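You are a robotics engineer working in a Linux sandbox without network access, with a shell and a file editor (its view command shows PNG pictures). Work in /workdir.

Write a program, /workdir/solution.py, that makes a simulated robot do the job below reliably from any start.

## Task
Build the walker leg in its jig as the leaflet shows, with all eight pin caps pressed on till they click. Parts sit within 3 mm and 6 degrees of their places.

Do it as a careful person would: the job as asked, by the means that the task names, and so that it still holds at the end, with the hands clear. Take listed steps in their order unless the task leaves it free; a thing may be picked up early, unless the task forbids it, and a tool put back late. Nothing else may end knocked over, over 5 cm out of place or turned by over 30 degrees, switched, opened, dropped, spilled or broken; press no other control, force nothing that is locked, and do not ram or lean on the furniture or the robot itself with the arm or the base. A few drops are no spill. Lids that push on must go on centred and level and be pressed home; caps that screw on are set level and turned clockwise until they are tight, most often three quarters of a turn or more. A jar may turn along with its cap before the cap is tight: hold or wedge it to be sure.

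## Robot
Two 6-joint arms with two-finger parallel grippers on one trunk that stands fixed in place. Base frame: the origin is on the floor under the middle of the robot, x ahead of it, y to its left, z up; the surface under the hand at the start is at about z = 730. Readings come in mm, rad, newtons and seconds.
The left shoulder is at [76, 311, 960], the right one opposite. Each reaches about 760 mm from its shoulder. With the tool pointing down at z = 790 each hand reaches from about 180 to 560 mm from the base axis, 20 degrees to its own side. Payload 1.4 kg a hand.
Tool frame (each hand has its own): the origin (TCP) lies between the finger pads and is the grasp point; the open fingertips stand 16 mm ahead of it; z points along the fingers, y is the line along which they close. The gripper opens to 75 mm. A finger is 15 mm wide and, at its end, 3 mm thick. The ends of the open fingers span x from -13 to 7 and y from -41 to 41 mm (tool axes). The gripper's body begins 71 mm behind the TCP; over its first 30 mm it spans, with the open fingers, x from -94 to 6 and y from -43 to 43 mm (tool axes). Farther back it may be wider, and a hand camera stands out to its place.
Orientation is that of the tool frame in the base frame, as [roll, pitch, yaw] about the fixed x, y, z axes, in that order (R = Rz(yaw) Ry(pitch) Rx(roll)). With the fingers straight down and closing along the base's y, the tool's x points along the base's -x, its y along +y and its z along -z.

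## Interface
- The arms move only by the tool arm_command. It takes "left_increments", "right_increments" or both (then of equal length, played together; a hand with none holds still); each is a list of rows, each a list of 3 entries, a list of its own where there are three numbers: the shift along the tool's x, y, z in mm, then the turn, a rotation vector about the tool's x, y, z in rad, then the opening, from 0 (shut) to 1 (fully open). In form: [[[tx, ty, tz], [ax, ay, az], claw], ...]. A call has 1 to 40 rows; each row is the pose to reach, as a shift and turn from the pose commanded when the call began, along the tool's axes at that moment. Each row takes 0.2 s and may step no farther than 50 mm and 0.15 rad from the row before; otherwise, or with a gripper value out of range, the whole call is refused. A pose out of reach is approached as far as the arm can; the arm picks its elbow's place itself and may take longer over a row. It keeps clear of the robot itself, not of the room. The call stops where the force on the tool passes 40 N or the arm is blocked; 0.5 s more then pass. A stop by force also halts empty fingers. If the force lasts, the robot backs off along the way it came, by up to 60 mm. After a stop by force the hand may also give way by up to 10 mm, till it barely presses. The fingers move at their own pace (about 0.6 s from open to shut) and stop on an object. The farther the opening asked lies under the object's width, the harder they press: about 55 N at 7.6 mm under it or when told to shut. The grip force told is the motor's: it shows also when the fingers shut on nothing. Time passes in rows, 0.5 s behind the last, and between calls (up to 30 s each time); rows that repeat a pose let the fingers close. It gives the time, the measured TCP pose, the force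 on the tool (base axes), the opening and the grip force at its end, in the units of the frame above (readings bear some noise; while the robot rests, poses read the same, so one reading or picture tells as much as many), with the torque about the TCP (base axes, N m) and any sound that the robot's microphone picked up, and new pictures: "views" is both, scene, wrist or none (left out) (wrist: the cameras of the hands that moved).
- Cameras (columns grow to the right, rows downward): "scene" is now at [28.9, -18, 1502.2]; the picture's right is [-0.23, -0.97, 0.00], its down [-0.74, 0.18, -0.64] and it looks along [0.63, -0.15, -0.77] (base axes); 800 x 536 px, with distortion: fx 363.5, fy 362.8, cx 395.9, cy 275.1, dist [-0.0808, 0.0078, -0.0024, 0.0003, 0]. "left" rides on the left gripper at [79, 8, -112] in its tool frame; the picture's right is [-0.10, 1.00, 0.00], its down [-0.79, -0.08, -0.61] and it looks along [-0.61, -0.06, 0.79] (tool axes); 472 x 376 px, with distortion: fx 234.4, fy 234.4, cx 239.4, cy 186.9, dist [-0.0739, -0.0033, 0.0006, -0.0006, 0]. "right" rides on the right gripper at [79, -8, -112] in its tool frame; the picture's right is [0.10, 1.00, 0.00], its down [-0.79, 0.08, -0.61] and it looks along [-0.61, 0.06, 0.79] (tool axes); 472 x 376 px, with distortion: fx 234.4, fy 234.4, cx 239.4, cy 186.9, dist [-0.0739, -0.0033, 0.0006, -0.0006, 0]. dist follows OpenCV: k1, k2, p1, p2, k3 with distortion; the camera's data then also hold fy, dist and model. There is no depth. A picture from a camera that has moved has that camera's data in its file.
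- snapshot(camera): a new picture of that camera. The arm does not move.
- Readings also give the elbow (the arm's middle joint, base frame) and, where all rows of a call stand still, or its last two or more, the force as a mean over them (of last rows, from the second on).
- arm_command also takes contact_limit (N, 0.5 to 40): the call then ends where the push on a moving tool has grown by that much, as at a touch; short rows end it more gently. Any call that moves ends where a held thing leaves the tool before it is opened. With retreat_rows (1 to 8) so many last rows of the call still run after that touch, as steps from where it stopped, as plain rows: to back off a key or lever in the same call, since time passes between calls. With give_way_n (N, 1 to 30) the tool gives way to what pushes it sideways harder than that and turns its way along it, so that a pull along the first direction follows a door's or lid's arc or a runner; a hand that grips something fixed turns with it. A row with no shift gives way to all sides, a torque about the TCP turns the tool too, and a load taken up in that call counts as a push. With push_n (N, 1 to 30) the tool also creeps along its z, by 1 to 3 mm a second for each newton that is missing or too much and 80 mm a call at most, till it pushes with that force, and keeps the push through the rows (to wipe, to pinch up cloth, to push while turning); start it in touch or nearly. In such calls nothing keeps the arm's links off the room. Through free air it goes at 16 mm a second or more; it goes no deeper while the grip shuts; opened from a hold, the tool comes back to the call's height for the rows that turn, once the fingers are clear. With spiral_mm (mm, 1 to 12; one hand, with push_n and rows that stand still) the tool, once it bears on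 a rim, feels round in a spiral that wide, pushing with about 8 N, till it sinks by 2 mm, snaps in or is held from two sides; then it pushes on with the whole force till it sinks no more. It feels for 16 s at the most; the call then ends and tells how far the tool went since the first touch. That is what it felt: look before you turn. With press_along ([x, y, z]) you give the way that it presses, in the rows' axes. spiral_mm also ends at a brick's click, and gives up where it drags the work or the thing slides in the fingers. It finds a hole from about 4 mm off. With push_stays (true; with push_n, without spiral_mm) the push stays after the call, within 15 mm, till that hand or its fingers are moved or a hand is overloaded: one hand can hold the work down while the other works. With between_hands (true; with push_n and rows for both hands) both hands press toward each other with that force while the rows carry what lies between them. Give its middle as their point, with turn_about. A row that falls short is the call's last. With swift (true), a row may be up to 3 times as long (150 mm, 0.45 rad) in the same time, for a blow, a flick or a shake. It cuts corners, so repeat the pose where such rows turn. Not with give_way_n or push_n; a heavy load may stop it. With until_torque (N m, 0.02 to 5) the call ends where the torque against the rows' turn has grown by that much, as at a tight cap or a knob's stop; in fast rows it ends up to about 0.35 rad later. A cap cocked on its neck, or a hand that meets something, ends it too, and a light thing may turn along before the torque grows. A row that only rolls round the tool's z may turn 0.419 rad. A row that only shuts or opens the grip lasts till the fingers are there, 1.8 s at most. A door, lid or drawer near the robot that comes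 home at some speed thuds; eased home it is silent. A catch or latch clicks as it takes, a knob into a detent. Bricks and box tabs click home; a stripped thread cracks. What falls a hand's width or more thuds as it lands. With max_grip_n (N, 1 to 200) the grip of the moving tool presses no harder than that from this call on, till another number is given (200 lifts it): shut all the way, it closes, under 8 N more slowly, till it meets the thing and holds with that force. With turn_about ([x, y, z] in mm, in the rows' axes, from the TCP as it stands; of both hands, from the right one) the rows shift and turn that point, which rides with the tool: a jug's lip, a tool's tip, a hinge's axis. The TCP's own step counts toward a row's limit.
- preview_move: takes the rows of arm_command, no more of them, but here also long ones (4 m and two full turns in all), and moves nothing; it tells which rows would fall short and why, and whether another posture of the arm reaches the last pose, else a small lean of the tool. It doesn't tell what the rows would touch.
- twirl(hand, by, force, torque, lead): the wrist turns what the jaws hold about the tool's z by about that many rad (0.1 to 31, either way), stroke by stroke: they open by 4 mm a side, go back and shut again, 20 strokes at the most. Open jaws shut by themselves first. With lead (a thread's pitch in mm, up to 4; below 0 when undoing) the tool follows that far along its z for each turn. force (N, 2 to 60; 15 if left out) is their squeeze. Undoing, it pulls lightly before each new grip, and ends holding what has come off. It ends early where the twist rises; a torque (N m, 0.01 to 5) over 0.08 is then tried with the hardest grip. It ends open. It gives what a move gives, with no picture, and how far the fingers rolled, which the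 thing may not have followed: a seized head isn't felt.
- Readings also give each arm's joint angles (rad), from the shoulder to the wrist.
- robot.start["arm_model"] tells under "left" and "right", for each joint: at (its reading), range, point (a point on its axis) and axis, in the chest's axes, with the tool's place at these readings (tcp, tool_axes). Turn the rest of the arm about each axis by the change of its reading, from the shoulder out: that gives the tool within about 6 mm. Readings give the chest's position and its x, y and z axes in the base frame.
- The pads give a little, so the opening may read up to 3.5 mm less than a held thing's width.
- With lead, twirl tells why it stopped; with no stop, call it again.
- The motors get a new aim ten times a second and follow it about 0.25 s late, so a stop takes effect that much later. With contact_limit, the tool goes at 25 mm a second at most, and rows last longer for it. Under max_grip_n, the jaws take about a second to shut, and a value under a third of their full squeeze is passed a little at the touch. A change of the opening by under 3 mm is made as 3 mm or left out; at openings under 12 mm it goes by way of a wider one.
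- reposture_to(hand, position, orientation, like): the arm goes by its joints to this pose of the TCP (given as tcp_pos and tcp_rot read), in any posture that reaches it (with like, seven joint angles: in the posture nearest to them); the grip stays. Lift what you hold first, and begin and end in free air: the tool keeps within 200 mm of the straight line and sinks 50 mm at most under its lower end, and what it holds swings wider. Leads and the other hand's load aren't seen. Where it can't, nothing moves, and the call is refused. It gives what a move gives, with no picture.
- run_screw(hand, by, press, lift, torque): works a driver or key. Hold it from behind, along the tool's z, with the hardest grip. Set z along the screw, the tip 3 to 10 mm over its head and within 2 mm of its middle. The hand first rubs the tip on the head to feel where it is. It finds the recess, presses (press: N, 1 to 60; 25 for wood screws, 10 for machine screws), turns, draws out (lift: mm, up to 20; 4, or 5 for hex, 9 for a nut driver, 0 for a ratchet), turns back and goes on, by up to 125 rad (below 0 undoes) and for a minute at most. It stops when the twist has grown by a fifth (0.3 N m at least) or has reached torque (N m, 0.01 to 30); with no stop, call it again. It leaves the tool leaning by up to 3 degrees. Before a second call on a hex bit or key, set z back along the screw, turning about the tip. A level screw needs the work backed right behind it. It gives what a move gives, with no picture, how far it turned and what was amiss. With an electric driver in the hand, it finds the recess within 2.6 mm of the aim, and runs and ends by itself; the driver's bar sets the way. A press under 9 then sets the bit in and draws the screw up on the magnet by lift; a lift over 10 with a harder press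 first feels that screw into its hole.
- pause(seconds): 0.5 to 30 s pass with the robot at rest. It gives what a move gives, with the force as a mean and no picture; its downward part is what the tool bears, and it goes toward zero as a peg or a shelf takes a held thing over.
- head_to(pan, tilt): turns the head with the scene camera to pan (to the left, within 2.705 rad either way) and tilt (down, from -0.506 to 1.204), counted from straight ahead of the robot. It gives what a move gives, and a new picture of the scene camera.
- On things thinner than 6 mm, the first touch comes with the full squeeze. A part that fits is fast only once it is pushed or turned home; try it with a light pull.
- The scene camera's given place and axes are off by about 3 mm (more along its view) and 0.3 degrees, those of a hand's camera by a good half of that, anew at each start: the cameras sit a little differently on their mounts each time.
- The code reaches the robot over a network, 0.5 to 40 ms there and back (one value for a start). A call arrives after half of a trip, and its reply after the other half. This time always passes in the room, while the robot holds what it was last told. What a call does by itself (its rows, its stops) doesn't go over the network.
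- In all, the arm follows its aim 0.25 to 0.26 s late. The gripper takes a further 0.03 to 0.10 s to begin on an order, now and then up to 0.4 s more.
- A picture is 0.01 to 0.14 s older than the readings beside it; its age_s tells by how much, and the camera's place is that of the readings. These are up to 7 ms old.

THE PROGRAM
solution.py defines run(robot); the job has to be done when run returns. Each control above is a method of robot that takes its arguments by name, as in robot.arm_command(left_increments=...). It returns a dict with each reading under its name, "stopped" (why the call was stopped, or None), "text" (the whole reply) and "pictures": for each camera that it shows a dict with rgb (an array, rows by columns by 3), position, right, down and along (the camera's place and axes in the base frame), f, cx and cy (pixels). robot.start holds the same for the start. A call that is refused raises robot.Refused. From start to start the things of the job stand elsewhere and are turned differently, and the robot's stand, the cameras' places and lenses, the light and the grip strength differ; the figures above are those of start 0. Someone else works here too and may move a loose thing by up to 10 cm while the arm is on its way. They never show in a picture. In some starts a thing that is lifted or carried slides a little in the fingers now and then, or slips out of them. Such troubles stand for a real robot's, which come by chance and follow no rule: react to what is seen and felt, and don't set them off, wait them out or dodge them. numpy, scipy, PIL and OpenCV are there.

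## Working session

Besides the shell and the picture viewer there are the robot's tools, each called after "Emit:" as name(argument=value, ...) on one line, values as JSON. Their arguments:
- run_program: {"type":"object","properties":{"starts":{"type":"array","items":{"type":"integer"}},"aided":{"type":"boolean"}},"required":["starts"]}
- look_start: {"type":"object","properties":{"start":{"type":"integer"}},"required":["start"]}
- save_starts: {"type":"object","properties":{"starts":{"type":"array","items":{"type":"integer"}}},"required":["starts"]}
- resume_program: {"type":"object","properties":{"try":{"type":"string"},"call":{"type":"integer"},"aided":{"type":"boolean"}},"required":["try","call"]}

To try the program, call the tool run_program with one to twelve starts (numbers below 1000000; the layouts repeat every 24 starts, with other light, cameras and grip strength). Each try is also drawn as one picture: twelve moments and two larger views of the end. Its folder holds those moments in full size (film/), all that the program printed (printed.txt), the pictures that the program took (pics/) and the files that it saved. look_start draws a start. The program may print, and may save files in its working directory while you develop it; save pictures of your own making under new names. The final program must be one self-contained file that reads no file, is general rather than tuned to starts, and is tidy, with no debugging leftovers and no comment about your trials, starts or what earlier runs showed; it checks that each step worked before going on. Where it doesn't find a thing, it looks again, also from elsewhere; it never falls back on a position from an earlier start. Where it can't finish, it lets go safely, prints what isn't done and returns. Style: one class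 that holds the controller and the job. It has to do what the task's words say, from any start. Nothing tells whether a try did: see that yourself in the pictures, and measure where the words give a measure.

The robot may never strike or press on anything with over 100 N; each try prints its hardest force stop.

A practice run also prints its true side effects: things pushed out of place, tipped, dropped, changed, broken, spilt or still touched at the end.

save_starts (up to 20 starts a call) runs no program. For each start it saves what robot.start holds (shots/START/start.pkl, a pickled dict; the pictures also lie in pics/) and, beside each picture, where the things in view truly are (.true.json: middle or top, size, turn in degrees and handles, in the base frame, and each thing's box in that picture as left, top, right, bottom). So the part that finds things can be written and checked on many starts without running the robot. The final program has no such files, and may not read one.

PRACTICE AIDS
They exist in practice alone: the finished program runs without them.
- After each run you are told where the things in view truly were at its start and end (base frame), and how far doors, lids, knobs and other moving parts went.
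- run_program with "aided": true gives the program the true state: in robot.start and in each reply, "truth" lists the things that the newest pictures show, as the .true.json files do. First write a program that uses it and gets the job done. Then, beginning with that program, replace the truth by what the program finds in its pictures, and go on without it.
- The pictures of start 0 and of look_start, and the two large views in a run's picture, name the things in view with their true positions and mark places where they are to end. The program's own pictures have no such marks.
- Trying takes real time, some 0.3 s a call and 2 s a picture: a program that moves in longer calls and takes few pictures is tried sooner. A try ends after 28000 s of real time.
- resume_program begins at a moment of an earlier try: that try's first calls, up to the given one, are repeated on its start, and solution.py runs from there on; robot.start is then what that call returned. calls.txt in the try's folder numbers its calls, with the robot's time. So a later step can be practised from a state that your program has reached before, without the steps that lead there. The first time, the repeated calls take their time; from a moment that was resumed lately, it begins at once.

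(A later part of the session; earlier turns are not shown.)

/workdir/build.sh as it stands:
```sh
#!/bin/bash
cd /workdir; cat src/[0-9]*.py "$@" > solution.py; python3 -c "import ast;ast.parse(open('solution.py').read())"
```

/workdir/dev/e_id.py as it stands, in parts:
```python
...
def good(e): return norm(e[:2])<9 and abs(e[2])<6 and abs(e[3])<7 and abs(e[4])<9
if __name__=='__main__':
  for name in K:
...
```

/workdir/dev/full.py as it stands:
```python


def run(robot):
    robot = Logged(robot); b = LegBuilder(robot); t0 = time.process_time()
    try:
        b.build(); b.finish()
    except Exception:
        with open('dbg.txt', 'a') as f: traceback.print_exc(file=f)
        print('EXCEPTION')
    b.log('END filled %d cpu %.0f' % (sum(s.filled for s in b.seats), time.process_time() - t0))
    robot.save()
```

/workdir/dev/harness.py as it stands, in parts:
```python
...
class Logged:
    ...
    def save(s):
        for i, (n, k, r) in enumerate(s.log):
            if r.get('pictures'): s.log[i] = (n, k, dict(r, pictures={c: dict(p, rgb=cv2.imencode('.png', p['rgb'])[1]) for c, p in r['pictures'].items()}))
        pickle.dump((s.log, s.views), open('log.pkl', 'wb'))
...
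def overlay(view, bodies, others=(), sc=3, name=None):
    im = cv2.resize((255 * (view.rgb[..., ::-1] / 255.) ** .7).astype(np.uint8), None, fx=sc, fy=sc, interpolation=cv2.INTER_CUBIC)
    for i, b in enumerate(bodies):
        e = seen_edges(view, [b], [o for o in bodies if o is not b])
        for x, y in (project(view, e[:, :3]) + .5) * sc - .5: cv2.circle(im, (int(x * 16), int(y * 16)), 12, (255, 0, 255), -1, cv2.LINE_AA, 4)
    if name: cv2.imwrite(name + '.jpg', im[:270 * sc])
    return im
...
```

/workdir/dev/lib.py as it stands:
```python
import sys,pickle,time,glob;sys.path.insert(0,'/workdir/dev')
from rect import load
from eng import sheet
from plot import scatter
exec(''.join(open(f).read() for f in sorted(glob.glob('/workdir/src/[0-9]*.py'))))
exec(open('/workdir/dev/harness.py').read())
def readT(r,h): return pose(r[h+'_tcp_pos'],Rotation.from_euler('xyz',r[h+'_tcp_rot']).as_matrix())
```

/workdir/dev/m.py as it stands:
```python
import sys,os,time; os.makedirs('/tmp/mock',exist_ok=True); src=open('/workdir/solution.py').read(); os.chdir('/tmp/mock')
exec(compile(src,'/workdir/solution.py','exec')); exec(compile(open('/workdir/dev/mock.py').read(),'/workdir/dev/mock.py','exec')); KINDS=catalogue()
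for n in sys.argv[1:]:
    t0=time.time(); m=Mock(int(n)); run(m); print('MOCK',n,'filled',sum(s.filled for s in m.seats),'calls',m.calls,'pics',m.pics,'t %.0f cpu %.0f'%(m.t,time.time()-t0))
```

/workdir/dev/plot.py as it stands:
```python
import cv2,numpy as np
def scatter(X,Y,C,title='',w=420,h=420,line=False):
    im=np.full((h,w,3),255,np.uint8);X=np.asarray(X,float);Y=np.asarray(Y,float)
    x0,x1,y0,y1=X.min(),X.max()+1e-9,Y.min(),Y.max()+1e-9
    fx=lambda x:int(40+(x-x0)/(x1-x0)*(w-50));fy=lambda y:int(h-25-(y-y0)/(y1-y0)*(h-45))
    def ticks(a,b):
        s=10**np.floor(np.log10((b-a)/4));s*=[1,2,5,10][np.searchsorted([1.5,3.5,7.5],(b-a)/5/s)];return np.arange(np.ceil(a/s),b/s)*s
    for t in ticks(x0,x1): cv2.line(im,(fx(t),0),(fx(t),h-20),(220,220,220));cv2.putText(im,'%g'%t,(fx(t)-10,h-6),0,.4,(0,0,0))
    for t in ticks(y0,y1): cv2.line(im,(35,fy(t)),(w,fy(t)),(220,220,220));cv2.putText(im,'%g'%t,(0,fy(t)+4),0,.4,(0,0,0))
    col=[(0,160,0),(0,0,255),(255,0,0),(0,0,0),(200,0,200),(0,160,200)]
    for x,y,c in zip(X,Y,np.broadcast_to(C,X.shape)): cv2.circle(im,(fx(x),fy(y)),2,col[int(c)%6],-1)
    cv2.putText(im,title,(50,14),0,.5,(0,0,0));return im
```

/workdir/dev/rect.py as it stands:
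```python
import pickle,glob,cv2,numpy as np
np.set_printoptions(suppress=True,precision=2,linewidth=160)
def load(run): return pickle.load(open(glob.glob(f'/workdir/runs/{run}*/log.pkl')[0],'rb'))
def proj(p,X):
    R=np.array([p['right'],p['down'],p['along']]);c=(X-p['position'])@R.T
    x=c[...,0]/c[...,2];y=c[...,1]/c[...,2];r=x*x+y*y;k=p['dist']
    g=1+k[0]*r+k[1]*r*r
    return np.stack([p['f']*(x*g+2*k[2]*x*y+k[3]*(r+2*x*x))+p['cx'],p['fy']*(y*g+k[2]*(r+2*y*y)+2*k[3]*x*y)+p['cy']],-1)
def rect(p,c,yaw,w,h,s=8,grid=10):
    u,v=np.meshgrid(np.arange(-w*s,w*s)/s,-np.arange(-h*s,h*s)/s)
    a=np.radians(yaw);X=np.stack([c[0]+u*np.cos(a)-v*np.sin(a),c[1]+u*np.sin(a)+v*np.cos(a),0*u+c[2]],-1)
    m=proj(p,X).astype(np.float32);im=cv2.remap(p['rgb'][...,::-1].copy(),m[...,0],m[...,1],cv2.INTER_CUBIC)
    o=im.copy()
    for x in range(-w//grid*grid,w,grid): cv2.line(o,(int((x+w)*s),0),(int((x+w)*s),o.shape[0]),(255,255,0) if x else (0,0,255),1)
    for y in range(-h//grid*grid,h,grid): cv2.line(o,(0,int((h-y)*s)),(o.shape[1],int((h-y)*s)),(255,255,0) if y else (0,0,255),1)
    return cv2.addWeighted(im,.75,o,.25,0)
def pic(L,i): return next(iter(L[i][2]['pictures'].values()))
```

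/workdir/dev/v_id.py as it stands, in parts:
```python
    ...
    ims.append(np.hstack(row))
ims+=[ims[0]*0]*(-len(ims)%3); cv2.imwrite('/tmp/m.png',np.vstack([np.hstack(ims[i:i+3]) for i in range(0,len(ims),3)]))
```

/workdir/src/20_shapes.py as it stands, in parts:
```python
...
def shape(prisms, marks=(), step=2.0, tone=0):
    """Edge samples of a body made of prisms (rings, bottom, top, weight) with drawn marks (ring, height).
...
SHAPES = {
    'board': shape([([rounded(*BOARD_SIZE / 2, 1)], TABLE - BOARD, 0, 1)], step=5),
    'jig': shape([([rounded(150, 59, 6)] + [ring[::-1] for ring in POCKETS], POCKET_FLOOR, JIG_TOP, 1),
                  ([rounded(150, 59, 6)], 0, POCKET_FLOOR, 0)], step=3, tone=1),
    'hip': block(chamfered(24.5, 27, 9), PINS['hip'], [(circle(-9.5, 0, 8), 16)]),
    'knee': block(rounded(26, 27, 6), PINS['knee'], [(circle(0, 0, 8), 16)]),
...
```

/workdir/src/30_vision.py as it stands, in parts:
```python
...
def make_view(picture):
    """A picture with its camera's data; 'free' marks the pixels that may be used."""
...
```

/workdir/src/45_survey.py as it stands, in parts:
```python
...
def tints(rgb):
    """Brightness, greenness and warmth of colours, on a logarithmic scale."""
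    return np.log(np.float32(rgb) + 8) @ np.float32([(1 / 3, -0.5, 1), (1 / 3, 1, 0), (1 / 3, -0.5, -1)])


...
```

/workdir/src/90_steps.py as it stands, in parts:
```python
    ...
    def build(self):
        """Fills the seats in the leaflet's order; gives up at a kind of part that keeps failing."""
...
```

```bash
cd /workdir && grep "stock sole" /tmp/mock/dbg.txt | head -5 | cut -c1-200; python3 - <<'E'
exec(open('/workdir/dev/lib.py').read())
for c in ((60,100,75),(72,72,72),(62,64,68)): print(tints(np.array(c)))
E
```

```text
102 stock sole [ 428. -376.] jig 0.71 n231 chi0: cap[ 527. -416.]0.76/0 cap[ 344. -400.]0.70/0 cap[ 444. -406.]0.61/89 cap[ 406. -342.]0.40/0 
104 stock sole [ 304. -218.] jig 0.72 n427 chi4: cap[ 300. -202.]0.68/0 cap[ 306. -231.]0.75/0 
106 stock sole [ 268. -364.] jig 0.56 n23: cap[ 343. -400.]0.71/0 cap[ 269. -387.]0.67/0 cap[ 318. -339.]0.73/0 
110 stock sole [ 428. -376.] jig 0.74 n612 chi6: cap[ 527. -417.]0.77/0 cap[ 444. -407.]0.34/0 cap[ 407. -343.]0.38/0 
112 stock sole [ 304. -216.] jig 0.55 n434 chi2: cap[ 305. -231.]0.70/0 cap[ 300. -203.]0.69/0 
[ 4.44  0.36 -0.2 ]
[4.38 0.   0.  ]
[ 4.29 -0.01 -0.08]
```

```bash
cd /workdir && sed -i "s/(60,100,75)/(68,88,68)/" dev/mock.py; rm -f /tmp/mock/dbg.txt; time timeout 500 python3 dev/m.py 5 2>&1 | tail; grep -v "^[0-9]*  " /tmp/mock/dbg.txt | cut -c1-100 | grep -v " cal \|stock" | tail -45
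```

```text
MOCK trunk -23.897139424447474
MOCK trunk -23.897139424447474
MOCK trunk -23.897139424447474
MOCK trunk -18.49720787246369
MOCK trunk -11.814854507428649
MOCK trunk -23.270238962124722
MOCK trunk -33.86338525591134
MOCK trunk -19.349932116426316
Not done: cap.
MOCK 5 filled 15 calls 472 pics 313 t 1083 cpu 151
362 DONE cap 
364 PICK cap [ 500. -149.] right cost 0.0 lean 0 w 14 seat 
372 SEAT [ 97. -28.] cost 0.0 lean 0 
382 DONE cap 
384 survey cap[268. 248.]0.30 
416 PICK cap [ 273. -441.] right cost 9.5 lean 40 w 14 seat 
422 width 0.0 of 14.0 
425 SETBACK the cap is not in the fingers as it should be 
447 survey cap[268. 248.]0.31 
454 PICK cap [271. 255.] left cost 5.1 lean 30 w 14 seat 
457 SETBACK the cap is not where it was 
461 survey cap[268. 248.]0.30 
494 PICK cap [ 269. -435.] right cost 4.3 lean 52 w 14 seat 
499 SETBACK the cap is not where it was 
503 survey cap[268. 248.]0.30 
509 PICK cap [ 269. -433.] right cost 5.1 lean 30 w 14 seat 
515 width 0.0 of 14.0 
518 SETBACK the cap is not in the fingers as it should be 
524 survey cap[268. 248.]0.31 
531 PICK cap [272. 255.] left cost 7.6 lean 30 w 14 seat 
534 SETBACK the cap is not where it was 
538 survey cap[268. 248.]0.30 
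549 PICK cap [ 269. -432.] right cost 7.6 lean 30 w 14 seat 
555 width 0.0 of 14.0 
558 SETBACK the cap is not in the fingers as it should be 
564 survey cap[268. 248.]0.30 
571 PICK cap [272. 255.] left cost 10.0 lean 33 w 14 seat 
577 width 0.0 of 14.0 
580 SETBACK the cap is not in the fingers as it should be 
584 survey cap[268. 248.]0.31 
635 PICK cap [272. 257.] left cost 12.1 lean 0 w 12 LAY 
638 SETBACK the cap is not where it was 
640 survey  
693 PICK cap [ 270. -433.] right cost 10.1 lean 30 w 14 seat 
699 width 0.0 of 14.0 
702 SETBACK the cap is not in the fingers as it should be 
704 survey cap[268. 248.]0.30 
710 PICK cap [ 268. -434.] right cost 10.2 lean 8 w 14 LAY 
716 width 0.0 of 14.0 
719 SETBACK the cap is not in the fingers as it should be 
721 survey cap[268. 248.]0.31 
775 PICK cap [ 270. -433.] right cost 12.3 lean 0 w 12 LAY 
781 width 0.0 of 12.0 
784 SETBACK the cap is not in the fingers as it should be 
785 END filled 15 cpu 149 
real	2m34.212s
user	2m33.414s
sys	0m5.151s
```

Emit:
run_program(starts=[0,1,4,5,10,13])

```text
start 0: the program ran to its end; ended at 1938 s after 1151 calls; force stops 0; side effects: none; picture: runs/019_start0/film.png
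truly, at the start (base frame, mm): leg jig middle [442.0, -42.0, 751.0], turned -90.0 degrees; hip block middle [335.0, 77.0, 758.0], turned 4.0 degrees; knee block middle [649.0, 297.0, 756.0], turned 85.0 degrees; foot block middle [628.0, 142.0, 758.0], turned 134.0 degrees; foot sole middle [527.0, 194.0, 750.0], turned 15.0 degrees; thigh link middle [377.0, 289.0, 746.0], turned -168.0 degrees; thigh link middle [464.0, 197.0, 746.0], turned -92.0 degrees; shin link middle [380.0, 201.0, 746.0], turned -140.0 degrees; shin link middle [571.0, -203.0, 746.0], turned -116.0 degrees; pin cap middle [525.0, -125.0, 748.0], turned 178.0 degrees; pin cap middle [494.0, -234.0, 748.0], turned -1.0 degrees; pin cap middle [527.0, 84.0, 748.0], turned 103.0 degrees; pin cap middle [580.0, -287.0, 748.0], turned 31.0 degrees; pin cap middle [591.0, -331.0, 748.0], turned 89.0 degrees; pin cap middle [547.0, 2.0, 748.0], turned 53.0 degrees; pin cap middle [504.0, -316.0, 748.0], turned 107.0 degrees
truly, at the end (base frame, mm): leg jig middle [443.0, -42.0, 751.0], turned -90.0 degrees; hip block middle [431.0, 60.0, 771.0], turned -90.0 degrees; knee block middle [458.0, -38.0, 771.0], turned 90.0 degrees; foot block middle [445.0, -148.0, 771.0], turned -90.0 degrees; foot sole middle [445.0, -168.0, 763.0], turned -91.0 degrees; thigh link middle [462.0, 12.0, 775.0], turned 111.0 degrees; thigh link middle [428.0, 12.0, 775.0], turned -69.0 degrees; shin link middle [428.0, -95.0, 775.0], turned -107.0 degrees; shin link middle [462.0, -96.0, 775.0], turned -107.0 degrees; pin cap middle [449.0, -139.0, 785.0], turned 139.0 degrees; pin cap middle [393.0, -18.0, 767.0], turned 117.0 degrees; pin cap middle [449.0, -2.0, 767.0], turned -1.0 degrees; pin cap middle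 [441.0, -23.0, 785.0], turned 74.0 degrees; pin cap middle [414.0, 47.0, 785.0], turned 62.0 degrees; pin cap middle [415.0, -139.0, 785.0], turned -22.0 degrees; pin cap middle [448.0, 47.0, 785.0], turned -9.0 degrees
Not done: cap, cap, cap.

start 1: the program ran to its end; ended at 1906 s after 1163 calls; force stops 0; side effects: none; picture: runs/019_start1/film.png
truly, at the start (base frame, mm): leg jig middle [442.0, 8.0, 751.0], turned -90.0 degrees; hip block middle [541.0, 208.0, 758.0], turned -106.0 degrees; knee block middle [621.0, 272.0, 758.0], turned -177.0 degrees; foot block middle [550.0, 351.0, 758.0], turned 76.0 degrees; foot sole middle [612.0, -8.0, 750.0], turned -63.0 degrees; thigh link middle [344.0, 110.0, 746.0], turned -71.0 degrees; thigh link middle [449.0, 351.0, 746.0], turned 38.0 degrees; shin link middle [433.0, 253.0, 746.0], turned -85.0 degrees; shin link middle [485.0, -337.0, 746.0], turned 13.0 degrees; pin cap middle [576.0, 48.0, 748.0], turned -121.0 degrees; pin cap middle [311.0, -230.0, 736.0], turned -179.0 degrees; pin cap middle [547.0, -68.0, 748.0], turned -34.0 degrees; pin cap middle [376.0, -300.0, 748.0], turned -139.0 degrees; pin cap middle [356.0, -339.0, 748.0], turned -46.0 degrees; pin cap middle [590.0, -162.0, 748.0], turned -115.0 degrees; green project board middle [480.0, 10.0, 736.0], turned -90.0 degrees
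truly, at the end (base frame, mm): leg jig middle [442.0, 8.0, 751.0], turned -90.0 degrees; hip block middle [431.0, 111.0, 771.0], turned -90.0 degrees; knee block middle [457.0, 12.0, 771.0], turned 90.0 degrees; foot block middle [443.0, -98.0, 771.0], turned -90.0 degrees; foot sole middle [444.0, -118.0, 763.0], turned -90.0 degrees; thigh link middle [427.0, 62.0, 775.0], turned -70.0 degrees; thigh link middle [461.0, 62.0, 775.0], turned -70.0 degrees; shin link middle [427.0, -46.0, 775.0], turned -107.0 degrees; shin link middle [461.0, -46.0, 775.0], turned 73.0 degrees; pin cap middle [431.0, 95.0, 777.0], turned -85.0 degrees; pin cap middle [474.0, -3.0, 785.0], turned -22.0 degrees; pin cap middle [440.0, -3.0, 785.0], turned -6.0 degrees; pin cap middle [414.0, -89.0, 785.0], turned 10.0 degrees; pin cap middle [414.0, 97.0, 785.0], turned -58.0 degrees; pin cap middle [440.0, 27.0, 785.0], turned -149.0 degrees; pin cap middle [474.0, 27.0, 785.0], turned -102.0 degrees
truly, parts that move: brown mailer right front ear turns from 90 (shut) to 0 (open) degrees: -0 at the start, -0 to -0 on the way, -0 at the end
Not done: cap.

start 4: the program ran to its end; ended at 807 s after 479 calls; force stops 0; side effects: none; picture: runs/019_start4/film.png
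truly, at the start (base frame, mm): leg jig middle [392.0, -92.0, 751.0], turned -90.0 degrees; hip block middle [479.0, 281.0, 753.0], turned -101.0 degrees; knee block middle [557.0, 141.0, 758.0], turned -100.0 degrees; foot block middle [568.0, 2.0, 758.0], turned -119.0 degrees; foot sole middle [423.0, -349.0, 750.0], turned 124.0 degrees; thigh link middle [288.0, 147.0, 746.0], turned 64.0 degrees; thigh link middle [370.0, 231.0, 746.0], turned 4.0 degrees; shin link middle [462.0, 177.0, 746.0], turned 79.0 degrees; shin link middle [532.0, -219.0, 746.0], turned 61.0 degrees; pin cap middle [259.0, -368.0, 736.0], turned 177.0 degrees; pin cap middle [294.0, -411.0, 748.0], turned -155.0 degrees; pin cap middle [525.0, -292.0, 748.0], turned 33.0 degrees; pin cap middle [530.0, -392.0, 748.0], turned -33.0 degrees; pin cap middle [587.0, -166.0, 748.0], turned 74.0 degrees; pin cap middle [284.0, -248.0, 748.0], turned 120.0 degrees; pin cap middle [331.0, -459.0, 736.0], turned -52.0 degrees
truly, at the end (base frame, mm): leg jig middle [392.0, -92.0, 751.0], turned -90.0 degrees; hip block middle [381.0, 10.0, 771.0], turned -90.0 degrees; knee block middle [407.0, -88.0, 771.0], turned -90.0 degrees; foot block middle [394.0, -198.0, 771.0], turned -90.0 degrees; foot sole middle [394.0, -218.0, 763.0], turned -90.0 degrees; thigh link middle [377.0, -38.0, 775.0], turned -70.0 degrees; thigh link middle [411.0, -38.0, 775.0], turned -70.0 degrees; shin link middle [377.0, -146.0, 775.0], turned -106.0 degrees; shin link middle [411.0, -146.0, 775.0], turned 74.0 degrees; pin cap middle [424.0, -73.0, 785.0], turned 102.0 degrees; pin cap middle [390.0, -73.0, 785.0], turned -51.0 degrees; pin cap middle [398.0, -3.0, 785.0], turned -100.0 degrees; pin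 cap middle [424.0, -103.0, 785.0], turned 177.0 degrees; pin cap middle [364.0, -3.0, 785.0], turned 118.0 degrees; pin cap middle [365.0, -189.0, 785.0], turned 144.0 degrees; pin cap middle [399.0, -189.0, 785.0], turned 14.0 degrees
The leg is built and all eight caps clicked.

start 5: the program ran to its end; ended at 727 s after 450 calls; force stops 0; side effects: none; picture: runs/019_start5/film.png
truly, at the start (base frame, mm): leg jig middle [392.0, -92.0, 751.0], turned -90.0 degrees; hip block middle [440.0, 119.0, 758.0], turned -95.0 degrees; knee block middle [553.0, 128.0, 758.0], turned 30.0 degrees; foot block middle [554.0, 10.0, 758.0], turned -122.0 degrees; foot sole middle [430.0, -372.0, 750.0], turned -149.0 degrees; thigh link middle [334.0, 241.0, 746.0], turned 174.0 degrees; thigh link middle [426.0, 277.0, 743.0], turned -72.0 degrees; shin link middle [272.0, 141.0, 746.0], turned -75.0 degrees; shin link middle [554.0, -339.0, 746.0], turned -70.0 degrees; pin cap middle [307.0, -230.0, 748.0], turned 67.0 degrees; pin cap middle [501.0, -148.0, 748.0], turned -22.0 degrees; pin cap middle [345.0, -399.0, 748.0], turned 25.0 degrees; pin cap middle [270.0, -386.0, 748.0], turned -164.0 degrees; pin cap middle [301.0, -201.0, 748.0], turned -7.0 degrees; pin cap middle [529.0, -415.0, 748.0], turned -111.0 degrees; pin cap middle [319.0, -338.0, 748.0], turned 178.0 degrees
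truly, at the end (base frame, mm): leg jig middle [392.0, -92.0, 751.0], turned -90.0 degrees; hip block middle [381.0, 10.0, 771.0], turned -90.0 degrees; knee block middle [408.0, -88.0, 771.0], turned 90.0 degrees; foot block middle [393.0, -198.0, 771.0], turned -90.0 degrees; foot sole middle [394.0, -218.0, 763.0], turned -90.0 degrees; thigh link middle [412.0, -38.0, 775.0], turned 110.0 degrees; thigh link middle [378.0, -38.0, 775.0], turned 111.0 degrees; shin link middle [411.0, -146.0, 775.0], turned -107.0 degrees; shin link middle [377.0, -146.0, 775.0], turned -107.0 degrees; pin cap middle [391.0, -73.0, 785.0], turned 68.0 degrees; pin cap middle [364.0, -3.0, 785.0], turned -51.0 degrees; pin cap middle [398.0, -189.0, 785.0], turned -77.0 degrees; pin cap middle [424.0, -103.0, 785.0], turned -163.0 degrees; pin cap middle [425.0, -73.0, 785.0], turned 23.0 degrees; pin cap middle [364.0, -189.0, 785.0], turned -74.0 degrees; pin cap middle [390.0, -103.0, 785.0], turned 29.0 degrees
The leg is built and all eight caps clicked.

start 10: the program ran to its end; ended at 777 s after 453 calls; force stops 0; side effects: none; picture: runs/019_start10/film.png
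truly, at the start (base frame, mm): leg jig middle [442.0, -92.0, 751.0], turned -90.0 degrees; hip block middle [331.0, 36.0, 758.0], turned 50.0 degrees; knee block middle [572.0, 139.0, 758.0], turned -118.0 degrees; foot block middle [584.0, 19.0, 758.0], turned -86.0 degrees; foot sole middle [535.0, -191.0, 750.0], turned -169.0 degrees; thigh link middle [335.0, 175.0, 746.0], turned 40.0 degrees; thigh link middle [459.0, 111.0, 746.0], turned 172.0 degrees; shin link middle [466.0, 268.0, 744.0], turned 50.0 degrees; shin link middle [543.0, -413.0, 746.0], turned -151.0 degrees; pin cap middle [500.0, -309.0, 748.0], turned 169.0 degrees; pin cap middle [306.0, -456.0, 736.0], turned -51.0 degrees; pin cap middle [365.0, -271.0, 748.0], turned 168.0 degrees; pin cap middle [354.0, -453.0, 736.0], turned 124.0 degrees; pin cap middle [579.0, -341.0, 748.0], turned -11.0 degrees; pin cap middle [452.0, -458.0, 736.0], turned 63.0 degrees; pin cap middle [613.0, -243.0, 748.0], turned -29.0 degrees
truly, at the end (base frame, mm): leg jig middle [442.0, -92.0, 751.0], turned -90.0 degrees; hip block middle [431.0, 10.0, 771.0], turned -90.0 degrees; knee block middle [457.0, -88.0, 771.0], turned -90.0 degrees; foot block middle [444.0, -197.0, 771.0], turned -90.0 degrees; foot sole middle [444.0, -218.0, 763.0], turned -90.0 degrees; thigh link middle [427.0, -38.0, 775.0], turned -69.0 degrees; thigh link middle [461.0, -38.0, 775.0], turned 111.0 degrees; shin link middle [427.0, -145.0, 775.0], turned -107.0 degrees; shin link middle [462.0, -145.0, 775.0], turned -107.0 degrees; pin cap middle [474.0, -73.0, 785.0], turned 94.0 degrees; pin cap middle [414.0, -188.0, 785.0], turned 42.0 degrees; pin cap middle [474.0, -103.0, 785.0], turned 100.0 degrees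; pin cap middle [414.0, -3.0, 785.0], turned -24.0 degrees; pin cap middle [440.0, -73.0, 785.0], turned -110.0 degrees; pin cap middle [440.0, -103.0, 785.0], turned -11.0 degrees; pin cap middle [448.0, -189.0, 785.0], turned -134.0 degrees
The leg is built and all eight caps clicked.

start 13: the program ran to its end; ended at 1960 s after 1157 calls; force stops 0; side effects: none; picture: runs/019_start13/film.png
truly, at the start (base frame, mm): leg jig middle [442.0, 8.0, 751.0], turned -90.0 degrees; hip block middle [615.0, 383.0, 752.0], turned 94.0 degrees; knee block middle [630.0, 115.0, 758.0], turned -135.0 degrees; foot block middle [326.0, 96.0, 758.0], turned 15.0 degrees; foot sole middle [613.0, -47.0, 750.0], turned 78.0 degrees; thigh link middle [365.0, 299.0, 746.0], turned 53.0 degrees; thigh link middle [509.0, 208.0, 746.0], turned 148.0 degrees; shin link middle [489.0, 359.0, 746.0], turned -21.0 degrees; shin link middle [558.0, -191.0, 746.0], turned 4.0 degrees; pin cap middle [321.0, -323.0, 748.0], turned 173.0 degrees; pin cap middle [451.0, -300.0, 748.0], turned 26.0 degrees; pin cap middle [639.0, -232.0, 748.0], turned 136.0 degrees; pin cap middle [534.0, -306.0, 748.0], turned 142.0 degrees; pin cap middle [601.0, -154.0, 748.0], turned 35.0 degrees; pin cap middle [489.0, -318.0, 748.0], turned -62.0 degrees; pin cap middle [366.0, -246.0, 748.0], turned 166.0 degrees
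truly, at the end (base frame, mm): leg jig middle [442.0, 8.0, 751.0], turned -90.0 degrees; hip block middle [431.0, 111.0, 771.0], turned -90.0 degrees; knee block middle [457.0, 12.0, 771.0], turned -90.0 degrees; foot block middle [444.0, -98.0, 771.0], turned -89.0 degrees; foot sole middle [444.0, -119.0, 763.0], turned -90.0 degrees; thigh link middle [427.0, 62.0, 775.0], turned -69.0 degrees; thigh link middle [460.0, 62.0, 775.0], turned 110.0 degrees; shin link middle [461.0, -46.0, 775.0], turned 73.0 degrees; shin link middle [427.0, -46.0, 775.0], turned 73.0 degrees; pin cap middle [448.0, -89.0, 785.0], turned -68.0 degrees; pin cap middle [474.0, -3.0, 785.0], turned -80.0 degrees; pin cap middle [414.0, 97.0, 785.0], turned 95.0 degrees; pin cap middle [448.0, 97.0, 785.0], turned 42.0 degrees; pin cap middle [440.0, -3.0, 785.0], turned -154.0 degrees; pin cap middle [474.0, 27.0, 785.0], turned -107.0 degrees; pin cap middle [414.0, -89.0, 785.0], turned 89.0 degrees
Not done: cap.
```

```bash
cd /workdir
cat > dev/su.sh <<'E'
cd /workdir; for d in runs/$1*; do echo "== $d $(grep -c SETBACK $d/dbg.txt) setbacks, $(grep -c ' LAY \[' $d/dbg.txt) lays, $(tail -1 $d/dbg.txt)"; grep -h "SETBACK\|OUT OF\|STOP\|Error\|MOVED\|ASIDE" $d/dbg.txt | cut -c1-${3:-90} | head -${2:-6}; done
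E
cat > dev/vw.py <<'E'
exec(open('/workdir/dev/lib.py').read())
def load_run(d):
    L,V=pickle.load(open(f'/workdir/runs/{d}/log.pkl','rb')); return L,V
def view_of(L,V,i):
    n,k,r=L[i]; c,p=list(r['pictures'].items())[0]; v=make_view(dict(p,rgb=cv2.imdecode(p['rgb'],1))); v.bodies=[]
    if i in V: v.T=V[i]['T']; v.free=np.unpackbits(V[i]['free'])[:v.free.size].reshape(v.free.shape)>0; v.bodies=[(SHAPES[k],T) for k,T in V[i]['bodies']]; v.names=[k for k,T in V[i]['bodies']]
    return v
if __name__=='__main__':
    a=sys.argv[1:]; opt={k:v for k,v in (x.split('=') for x in a if '=' in x)}; a=[x for x in a if '=' not in x]; ims=[]; sc=int(opt.get('sc',1)); cols=int(opt.get('cols',3))
    for x in a:
        if not x.isdigit(): L,V=load_run(x); continue
        i=int(x)
        while not L[i][2].get('pictures'): i-=1
        v=view_of(L,V,i); im=overlay(v,v.bodies if opt.get('o','1')=='1' else [],sc=sc)
        if 'crop' in opt: x0,y0,x1,y1=[int(t)*sc for t in opt['crop'].split(',')]; im=im[y0:y1,x0:x1].copy()
        cv2.putText(im,str(i),(4,16),0,.55,(0,255,255),2); ims.append(im)
    h,w=max(i.shape[0] for i in ims),max(i.shape[1] for i in ims); ims=[np.pad(i,((0,h-i.shape[0]),(0,w-i.shape[1]),(0,0))) for i in ims]
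    cols=min(cols,len(ims)); ims+=[ims[0]*0]*(-len(ims)%cols); cv2.imwrite('/tmp/m.png',np.vstack([np.hstack(ims[i:i+cols]) for i in range(0,len(ims),cols)]))
E
bash dev/su.sh 019 8
```

```text
== runs/019_start0 36 setbacks, 1 lays, 1151 END filled 13 cpu 178 
58 SETBACK the knee did not go in 
151 SETBACK the sole did not go in 
252 SETBACK the shin did not go in 
283 STOP in bear: stopped in row 10 (right hand): the arm was blocked; the commanded pose 
285 SETBACK the cap did not go in 
296 SETBACK the cap did not go in 
307 SETBACK the cap did not go in 
316 SETBACK the cap did not go in 
== runs/019_start1 24 setbacks, 1 lays, 1163 END filled 15 cpu 197 
112 SETBACK the sole is not where it was 
159 SETBACK the thigh did not go in 
168 SETBACK the thigh did not go in 
264 SETBACK the cap did not go in 
273 SETBACK the cap did not go in 
325 SETBACK the cap did not go in 
429 SETBACK the cap did not go in 
470 SETBACK the cap did not go in 
== runs/019_start10 4 setbacks, 0 lays, 453 END filled 16 cpu 48 
134 SETBACK the thigh is not where it was 
315 SETBACK the cap did not go in 
399 SETBACK the cap did not go in 
409 SETBACK the cap did not go in 
== runs/019_start13 32 setbacks, 3 lays, 1157 END filled 15 cpu 181 
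28 SETBACK the hip is not where it was 
197 SETBACK the thigh did not go in 
248 SETBACK the shin did not go in 
280 SETBACK the shin did not go in 
289 SETBACK the shin did not go in 
320 STOP in bear: stopped in row 9 (right hand): the arm was blocked; the commanded pose i
335 SETBACK the arm did not get there 
353 SETBACK the cap did not go in 
== runs/019_start4 8 setbacks, 0 lays, 479 END filled 16 cpu 77 
27 SETBACK the hip is not where it was 
34 SETBACK the hip is not where it was 
42 SETBACK the hip is not where it was 
286 SETBACK the cap did not go in 
297 SETBACK the cap did not go in 
309 SETBACK the cap did not go in 
320 SETBACK the cap did not go in 
394 SETBACK the cap is not in the fingers as it should be 
== runs/019_start5 4 setbacks, 1 lays, 450 END filled 16 cpu 51 
37 SETBACK the hip did not go in 
192 SETBACK the shin is not in the fingers as it should be 
216 SETBACK there is no way to take the shin 
310 SETBACK the cap is not in the fingers as it should be 
```

```bash
cd /workdir && awk '$1>=36 && $1<=60 || $1>=130 && $1<=170 || $1>=240 && $1<=345' runs/019_start0/dbg.txt | cut -c1-135 | grep -v "stock\|refind"
```

```text
36   pushed way 2 jig 0.53 n176 chi5 grip 0.84 [-0.1 -0.3 0.3|0.87 -0.14 -0.49]
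40   judge 0.84 0.84 jig 0.45 n354 chi6 [0.1 -0.1 0.8|-0.38 -0.68 -0.20]
40 DONE hip 
42 PICK knee [645. 303.] left cost 5.9 lean 29 w 52 seat 
47   at [-0.3 -0.6 -1.8|0.43 -0.20 0.12]
50   grip 0.79 w 50.8 [0.1 0.1 0.8|0.05 4.31 0.01]
50 SEAT [-4. 15.] cost 3.7 lean 57 
53   hover 13 jig 0.78 n636 chi5 grip 0.72 [-1.6 1.5 13.1|1.15 1.71 -1.55]
55   hover 5 jig 0.75 n567 chi2 grip 0.74 [0.1 0.3 5.1|0.48 0.37 -0.35]
57   pushed way 2 jig 0.63 n483 chi8 grip 0.76 [2.6 8.3 4.9|0.62 -1.25 1.04]
58 SETBACK the knee did not go in 
60 SEAT [-4. 15.] cost 6.2 lean 57 
135 PICK sole [576. 166.] left cost 6.5 lean 37 w 20 seat 
140   at [1.7 -0.8 1.3|0.07 -0.15 -0.16]
143   grip 0.67 w 17.5 [-0.6 -1.9 -0.0|0.08 0.22 -0.45]
143 SEAT [126.   2.] cost 1.7 lean 38 
146   hover 13 jig 0.73 n307 chi10 grip 0.71 [-6.2 -2.2 17.4|1.28 -1.01 -1.12]
148   hover 5 jig 0.66 n297 chi2 grip 0.70 [-0.9 0.1 3.8|0.58 -0.38 -0.57]
150   pushed way 1 jig 0.65 n263 chi7 grip 0.70 [1.0 -1.5 15.5|-1.04 0.36 0.48]
151 SETBACK the sole did not go in 
152 SEAT [126.   2.] cost 4.2 lean 38 
155   hover 13 jig 0.70 n313 chi5 grip 0.66 [0.0 -0.8 15.2|1.11 -0.93 0.89]
157   hover 5 jig 0.63 n302 chi4 grip 0.66 [0.0 -0.2 5.8|0.31 -0.23 0.27]
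159   pushed way 0 jig 0.66 n260 chi7 grip 0.59 [-0.2 -1.3 5.3|-0.79 0.91 -0.45]
163   judge 0.76 0.35 0.20 jig 0.62 n308 chi8 [0.3 -1.1 -0.7|-1.42 -0.04 0.65]
168   poked [0.0 0.4 2.1|0.73 -0.68 0.06]
170   judge 0.77 0.39 0.33 jig 0.70 n492 chi27 [-0.0 0.5 0.3|-0.37 0.06 -0.19]
170 DONE sole 
241   at [-0.5 -1.3 -0.4|0.10 0.01 0.01]
244   grip 0.69 w 12.8 [-1.3 -0.2 -0.8|-0.01 0.17 0.17]
244 SEAT [54. 19.] cost 0.6 lean 23 
247   hover 13 jig 0.59 n660 chi3 grip 0.72 [0.6 -0.8 16.6|1.29 0.02 0.85]
249   hover 5 jig 0.59 n645 chi2 grip 0.71 [0.9 0.6 4.3|0.80 -0.07 0.45]
251   pushed way 0 jig 0.62 n665 chi6 grip 0.72 [3.0 0.9 17.0|-0.66 -0.79 -0.72]
252 SETBACK the shin did not go in 
253 SEAT [54. 19.] cost 3.1 lean 23 
256   hover 13 jig 0.60 n656 chi2 grip 0.73 [0.5 -0.3 15.5|1.20 -0.10 0.87]
258   hover 5 jig 0.60 n651 chi10 grip 0.70 [0.7 -2.3 4.3|0.38 0.35 0.24]
260   pushed way 0 jig 0.56 n573 chi1 grip 0.75 [0.1 -0.9 1.1|-0.58 0.20 -0.18]
264   judge 0.76 0.72 0.64 jig 0.59 n761 chi4 [-0.5 -0.5 1.1|-0.58 1.32 0.01]
264 DONE shin 
266 PICK cap [ 635. -215.] right cost 2.0 lean 30 w 14 seat 
271   at [-1.3 0.1 1.1|0.59 -0.15 0.56]
274   grip 0.73 w 12.8 [-1.2 0.2 -0.8|-0.00 0.03 0.00]
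274 SEAT [-89. -28.] cost 1.1 lean 30 
277   slid? 0.41 -> 0.57 [-1.7 0.0 -0.7|0.03 25.22 -0.03]
277   hover 13 jig 0.66 n493 chi1 grip 0.57 [0.3 1.5 16.9|-23.06 -7.32 0.99]
279   hover 5 jig 0.63 n532 chi4 grip 0.61 [-2.9 3.5 3.8|-0.40 -0.23 0.97]
281   pushed way 0 jig 0.59 n467 chi23 grip 0.62 [-0.3 1.5 4.4|0.74 0.17 0.43]
282   press 23 heard  [-0.4 0.1 -0.0|0.18 -0.11 0.29]
283 STOP in bear: stopped in row 10 (right hand): the arm was blocked; the commanded pose is now the measured one 
284   press 32 heard  [-0.7 0.6 1.0|0.43 0.42 0.44]
285 SETBACK the cap did not go in 
286 SEAT [-89. -28.] cost 3.6 lean 56 
289   hover 13 jig 0.57 n1077 chi3 grip 0.62 [-3.5 -5.3 2.8|-1.68 1.32 -0.63]
291   hover 5 jig 0.58 n1073 chi20 grip 0.59 [-2.2 -2.7 2.3|-1.13 0.71 0.27]
293   pushed way 0 jig 0.55 n1045 chi4 grip 0.61 [1.4 -1.1 5.1|-0.02 -0.64 0.11]
294   press 23 heard  [0.7 -2.1 0.3|0.12 -1.13 -0.01]
295   press 32 heard  [0.3 0.1 -0.1|-0.13 -1.34 0.19]
296 SETBACK the cap did not go in 
297 SEAT [ 97. -28.] cost 3.6 lean 56 
300   hover 13 jig 0.58 n934 chi11 grip 0.61 [-5.8 -8.6 12.2|-1.93 1.33 0.16]
302   hover 5 jig 0.56 n847 chi2 grip 0.63 [0.8 -1.2 3.4|-0.00 0.30 0.01]
304   pushed way 0 jig 0.53 n794 chi6 grip 0.62 [1.7 1.9 4.7|0.87 -0.68 0.17]
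305   press 23 heard  [-0.5 2.4 0.1|1.17 -0.33 0.44]
306   press 32 heard  [-0.1 2.3 -0.2|1.46 0.21 0.62]
307 SETBACK the cap did not go in 
308 SEAT [-19.  32.] cost 3.6 lean 56 
311   hover 13 jig 0.52 n673 chi9 grip 0.63 [-5.9 -4.4 4.9|-3.92 -0.45 -1.27]
313   hover 5 jig 0.56 n620 chi3 grip 0.62 [-0.7 0.0 3.6|-0.54 -0.33 -0.37]
315   pushed way 0 jig 0.56 n557 chi8 grip 0.63 [0.8 1.1 8.1|2.16 0.32 0.06]
316 SETBACK the cap did not go in 
317 SEAT [97.  6.] cost 3.7 lean 56 
320   slid? 0.44 -> 0.62 [-0.7 0.0 -0.3|0.00 -0.33 -0.00]
320   hover 13 jig 0.56 n777 chi3 grip 0.62 [-3.6 -6.5 11.2|-3.73 -0.52 -1.38]
322   hover 5 jig 0.52 n734 chi2 grip 0.61 [-0.2 -2.4 3.9|-0.43 -0.29 -0.43]
324   pushed way 0 jig 0.56 n683 chi9 grip 0.64 [1.0 0.4 8.3|1.92 0.38 -0.38]
325 SETBACK the cap did not go in 
326 SEAT [-19.  -2.] cost 3.7 lean 56 
329   hover 13 jig 0.62 n857 chi6 grip 0.57 [-3.8 -6.7 5.7|-2.79 1.78 0.66]
331   hover 5 jig 0.64 n814 chi1 grip 0.56 [1.4 -1.8 4.6|-0.36 -0.27 -0.13]
333   pushed way 0 jig 0.62 n701 chi5 grip 0.62 [1.5 2.2 4.5|0.97 -0.80 0.25]
334   press 23 heard  [-0.1 1.7 -0.0|0.94 -0.44 0.02]
335 STOP in bear: stopped in row 10 (right hand): the arm was blocked; the commanded pose is now the measured one 
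336   press 32 heard  [-1.0 0.6 -0.2|0.90 -0.49 0.11]
337 SETBACK the cap did not go in 
338 SEAT [ 97. -28.] cost 3.7 lean 56 
341   slid? 0.46 -> 0.90 [2.6 -0.0 1.5|0.07 -9.81 -0.07]
341   hover 13 jig 0.65 n752 chi3 grip 0.90 [-7.8 -6.1 3.5|-6.36 -4.65 -1.92]
343   slid? 0.64 -> 0.80 [0.5 -0.8 2.1|-0.05 11.44 0.07]
343   hover 5 jig 0.68 n752 chi5 grip 0.80 [-4.5 -2.0 -3.8|5.10 10.54 -0.05]
345   pushed way 0 jig 0.66 n742 chi1 grip 0.75 [2.1 -1.8 3.6|0.05 -0.09 0.14]
```

```bash
cd /workdir && python3 dev/vw.py 019_start0 274 277 279 281 293 345 sc=4 crop=190,100,320,210 cols=3
```

```text
(no output)
```

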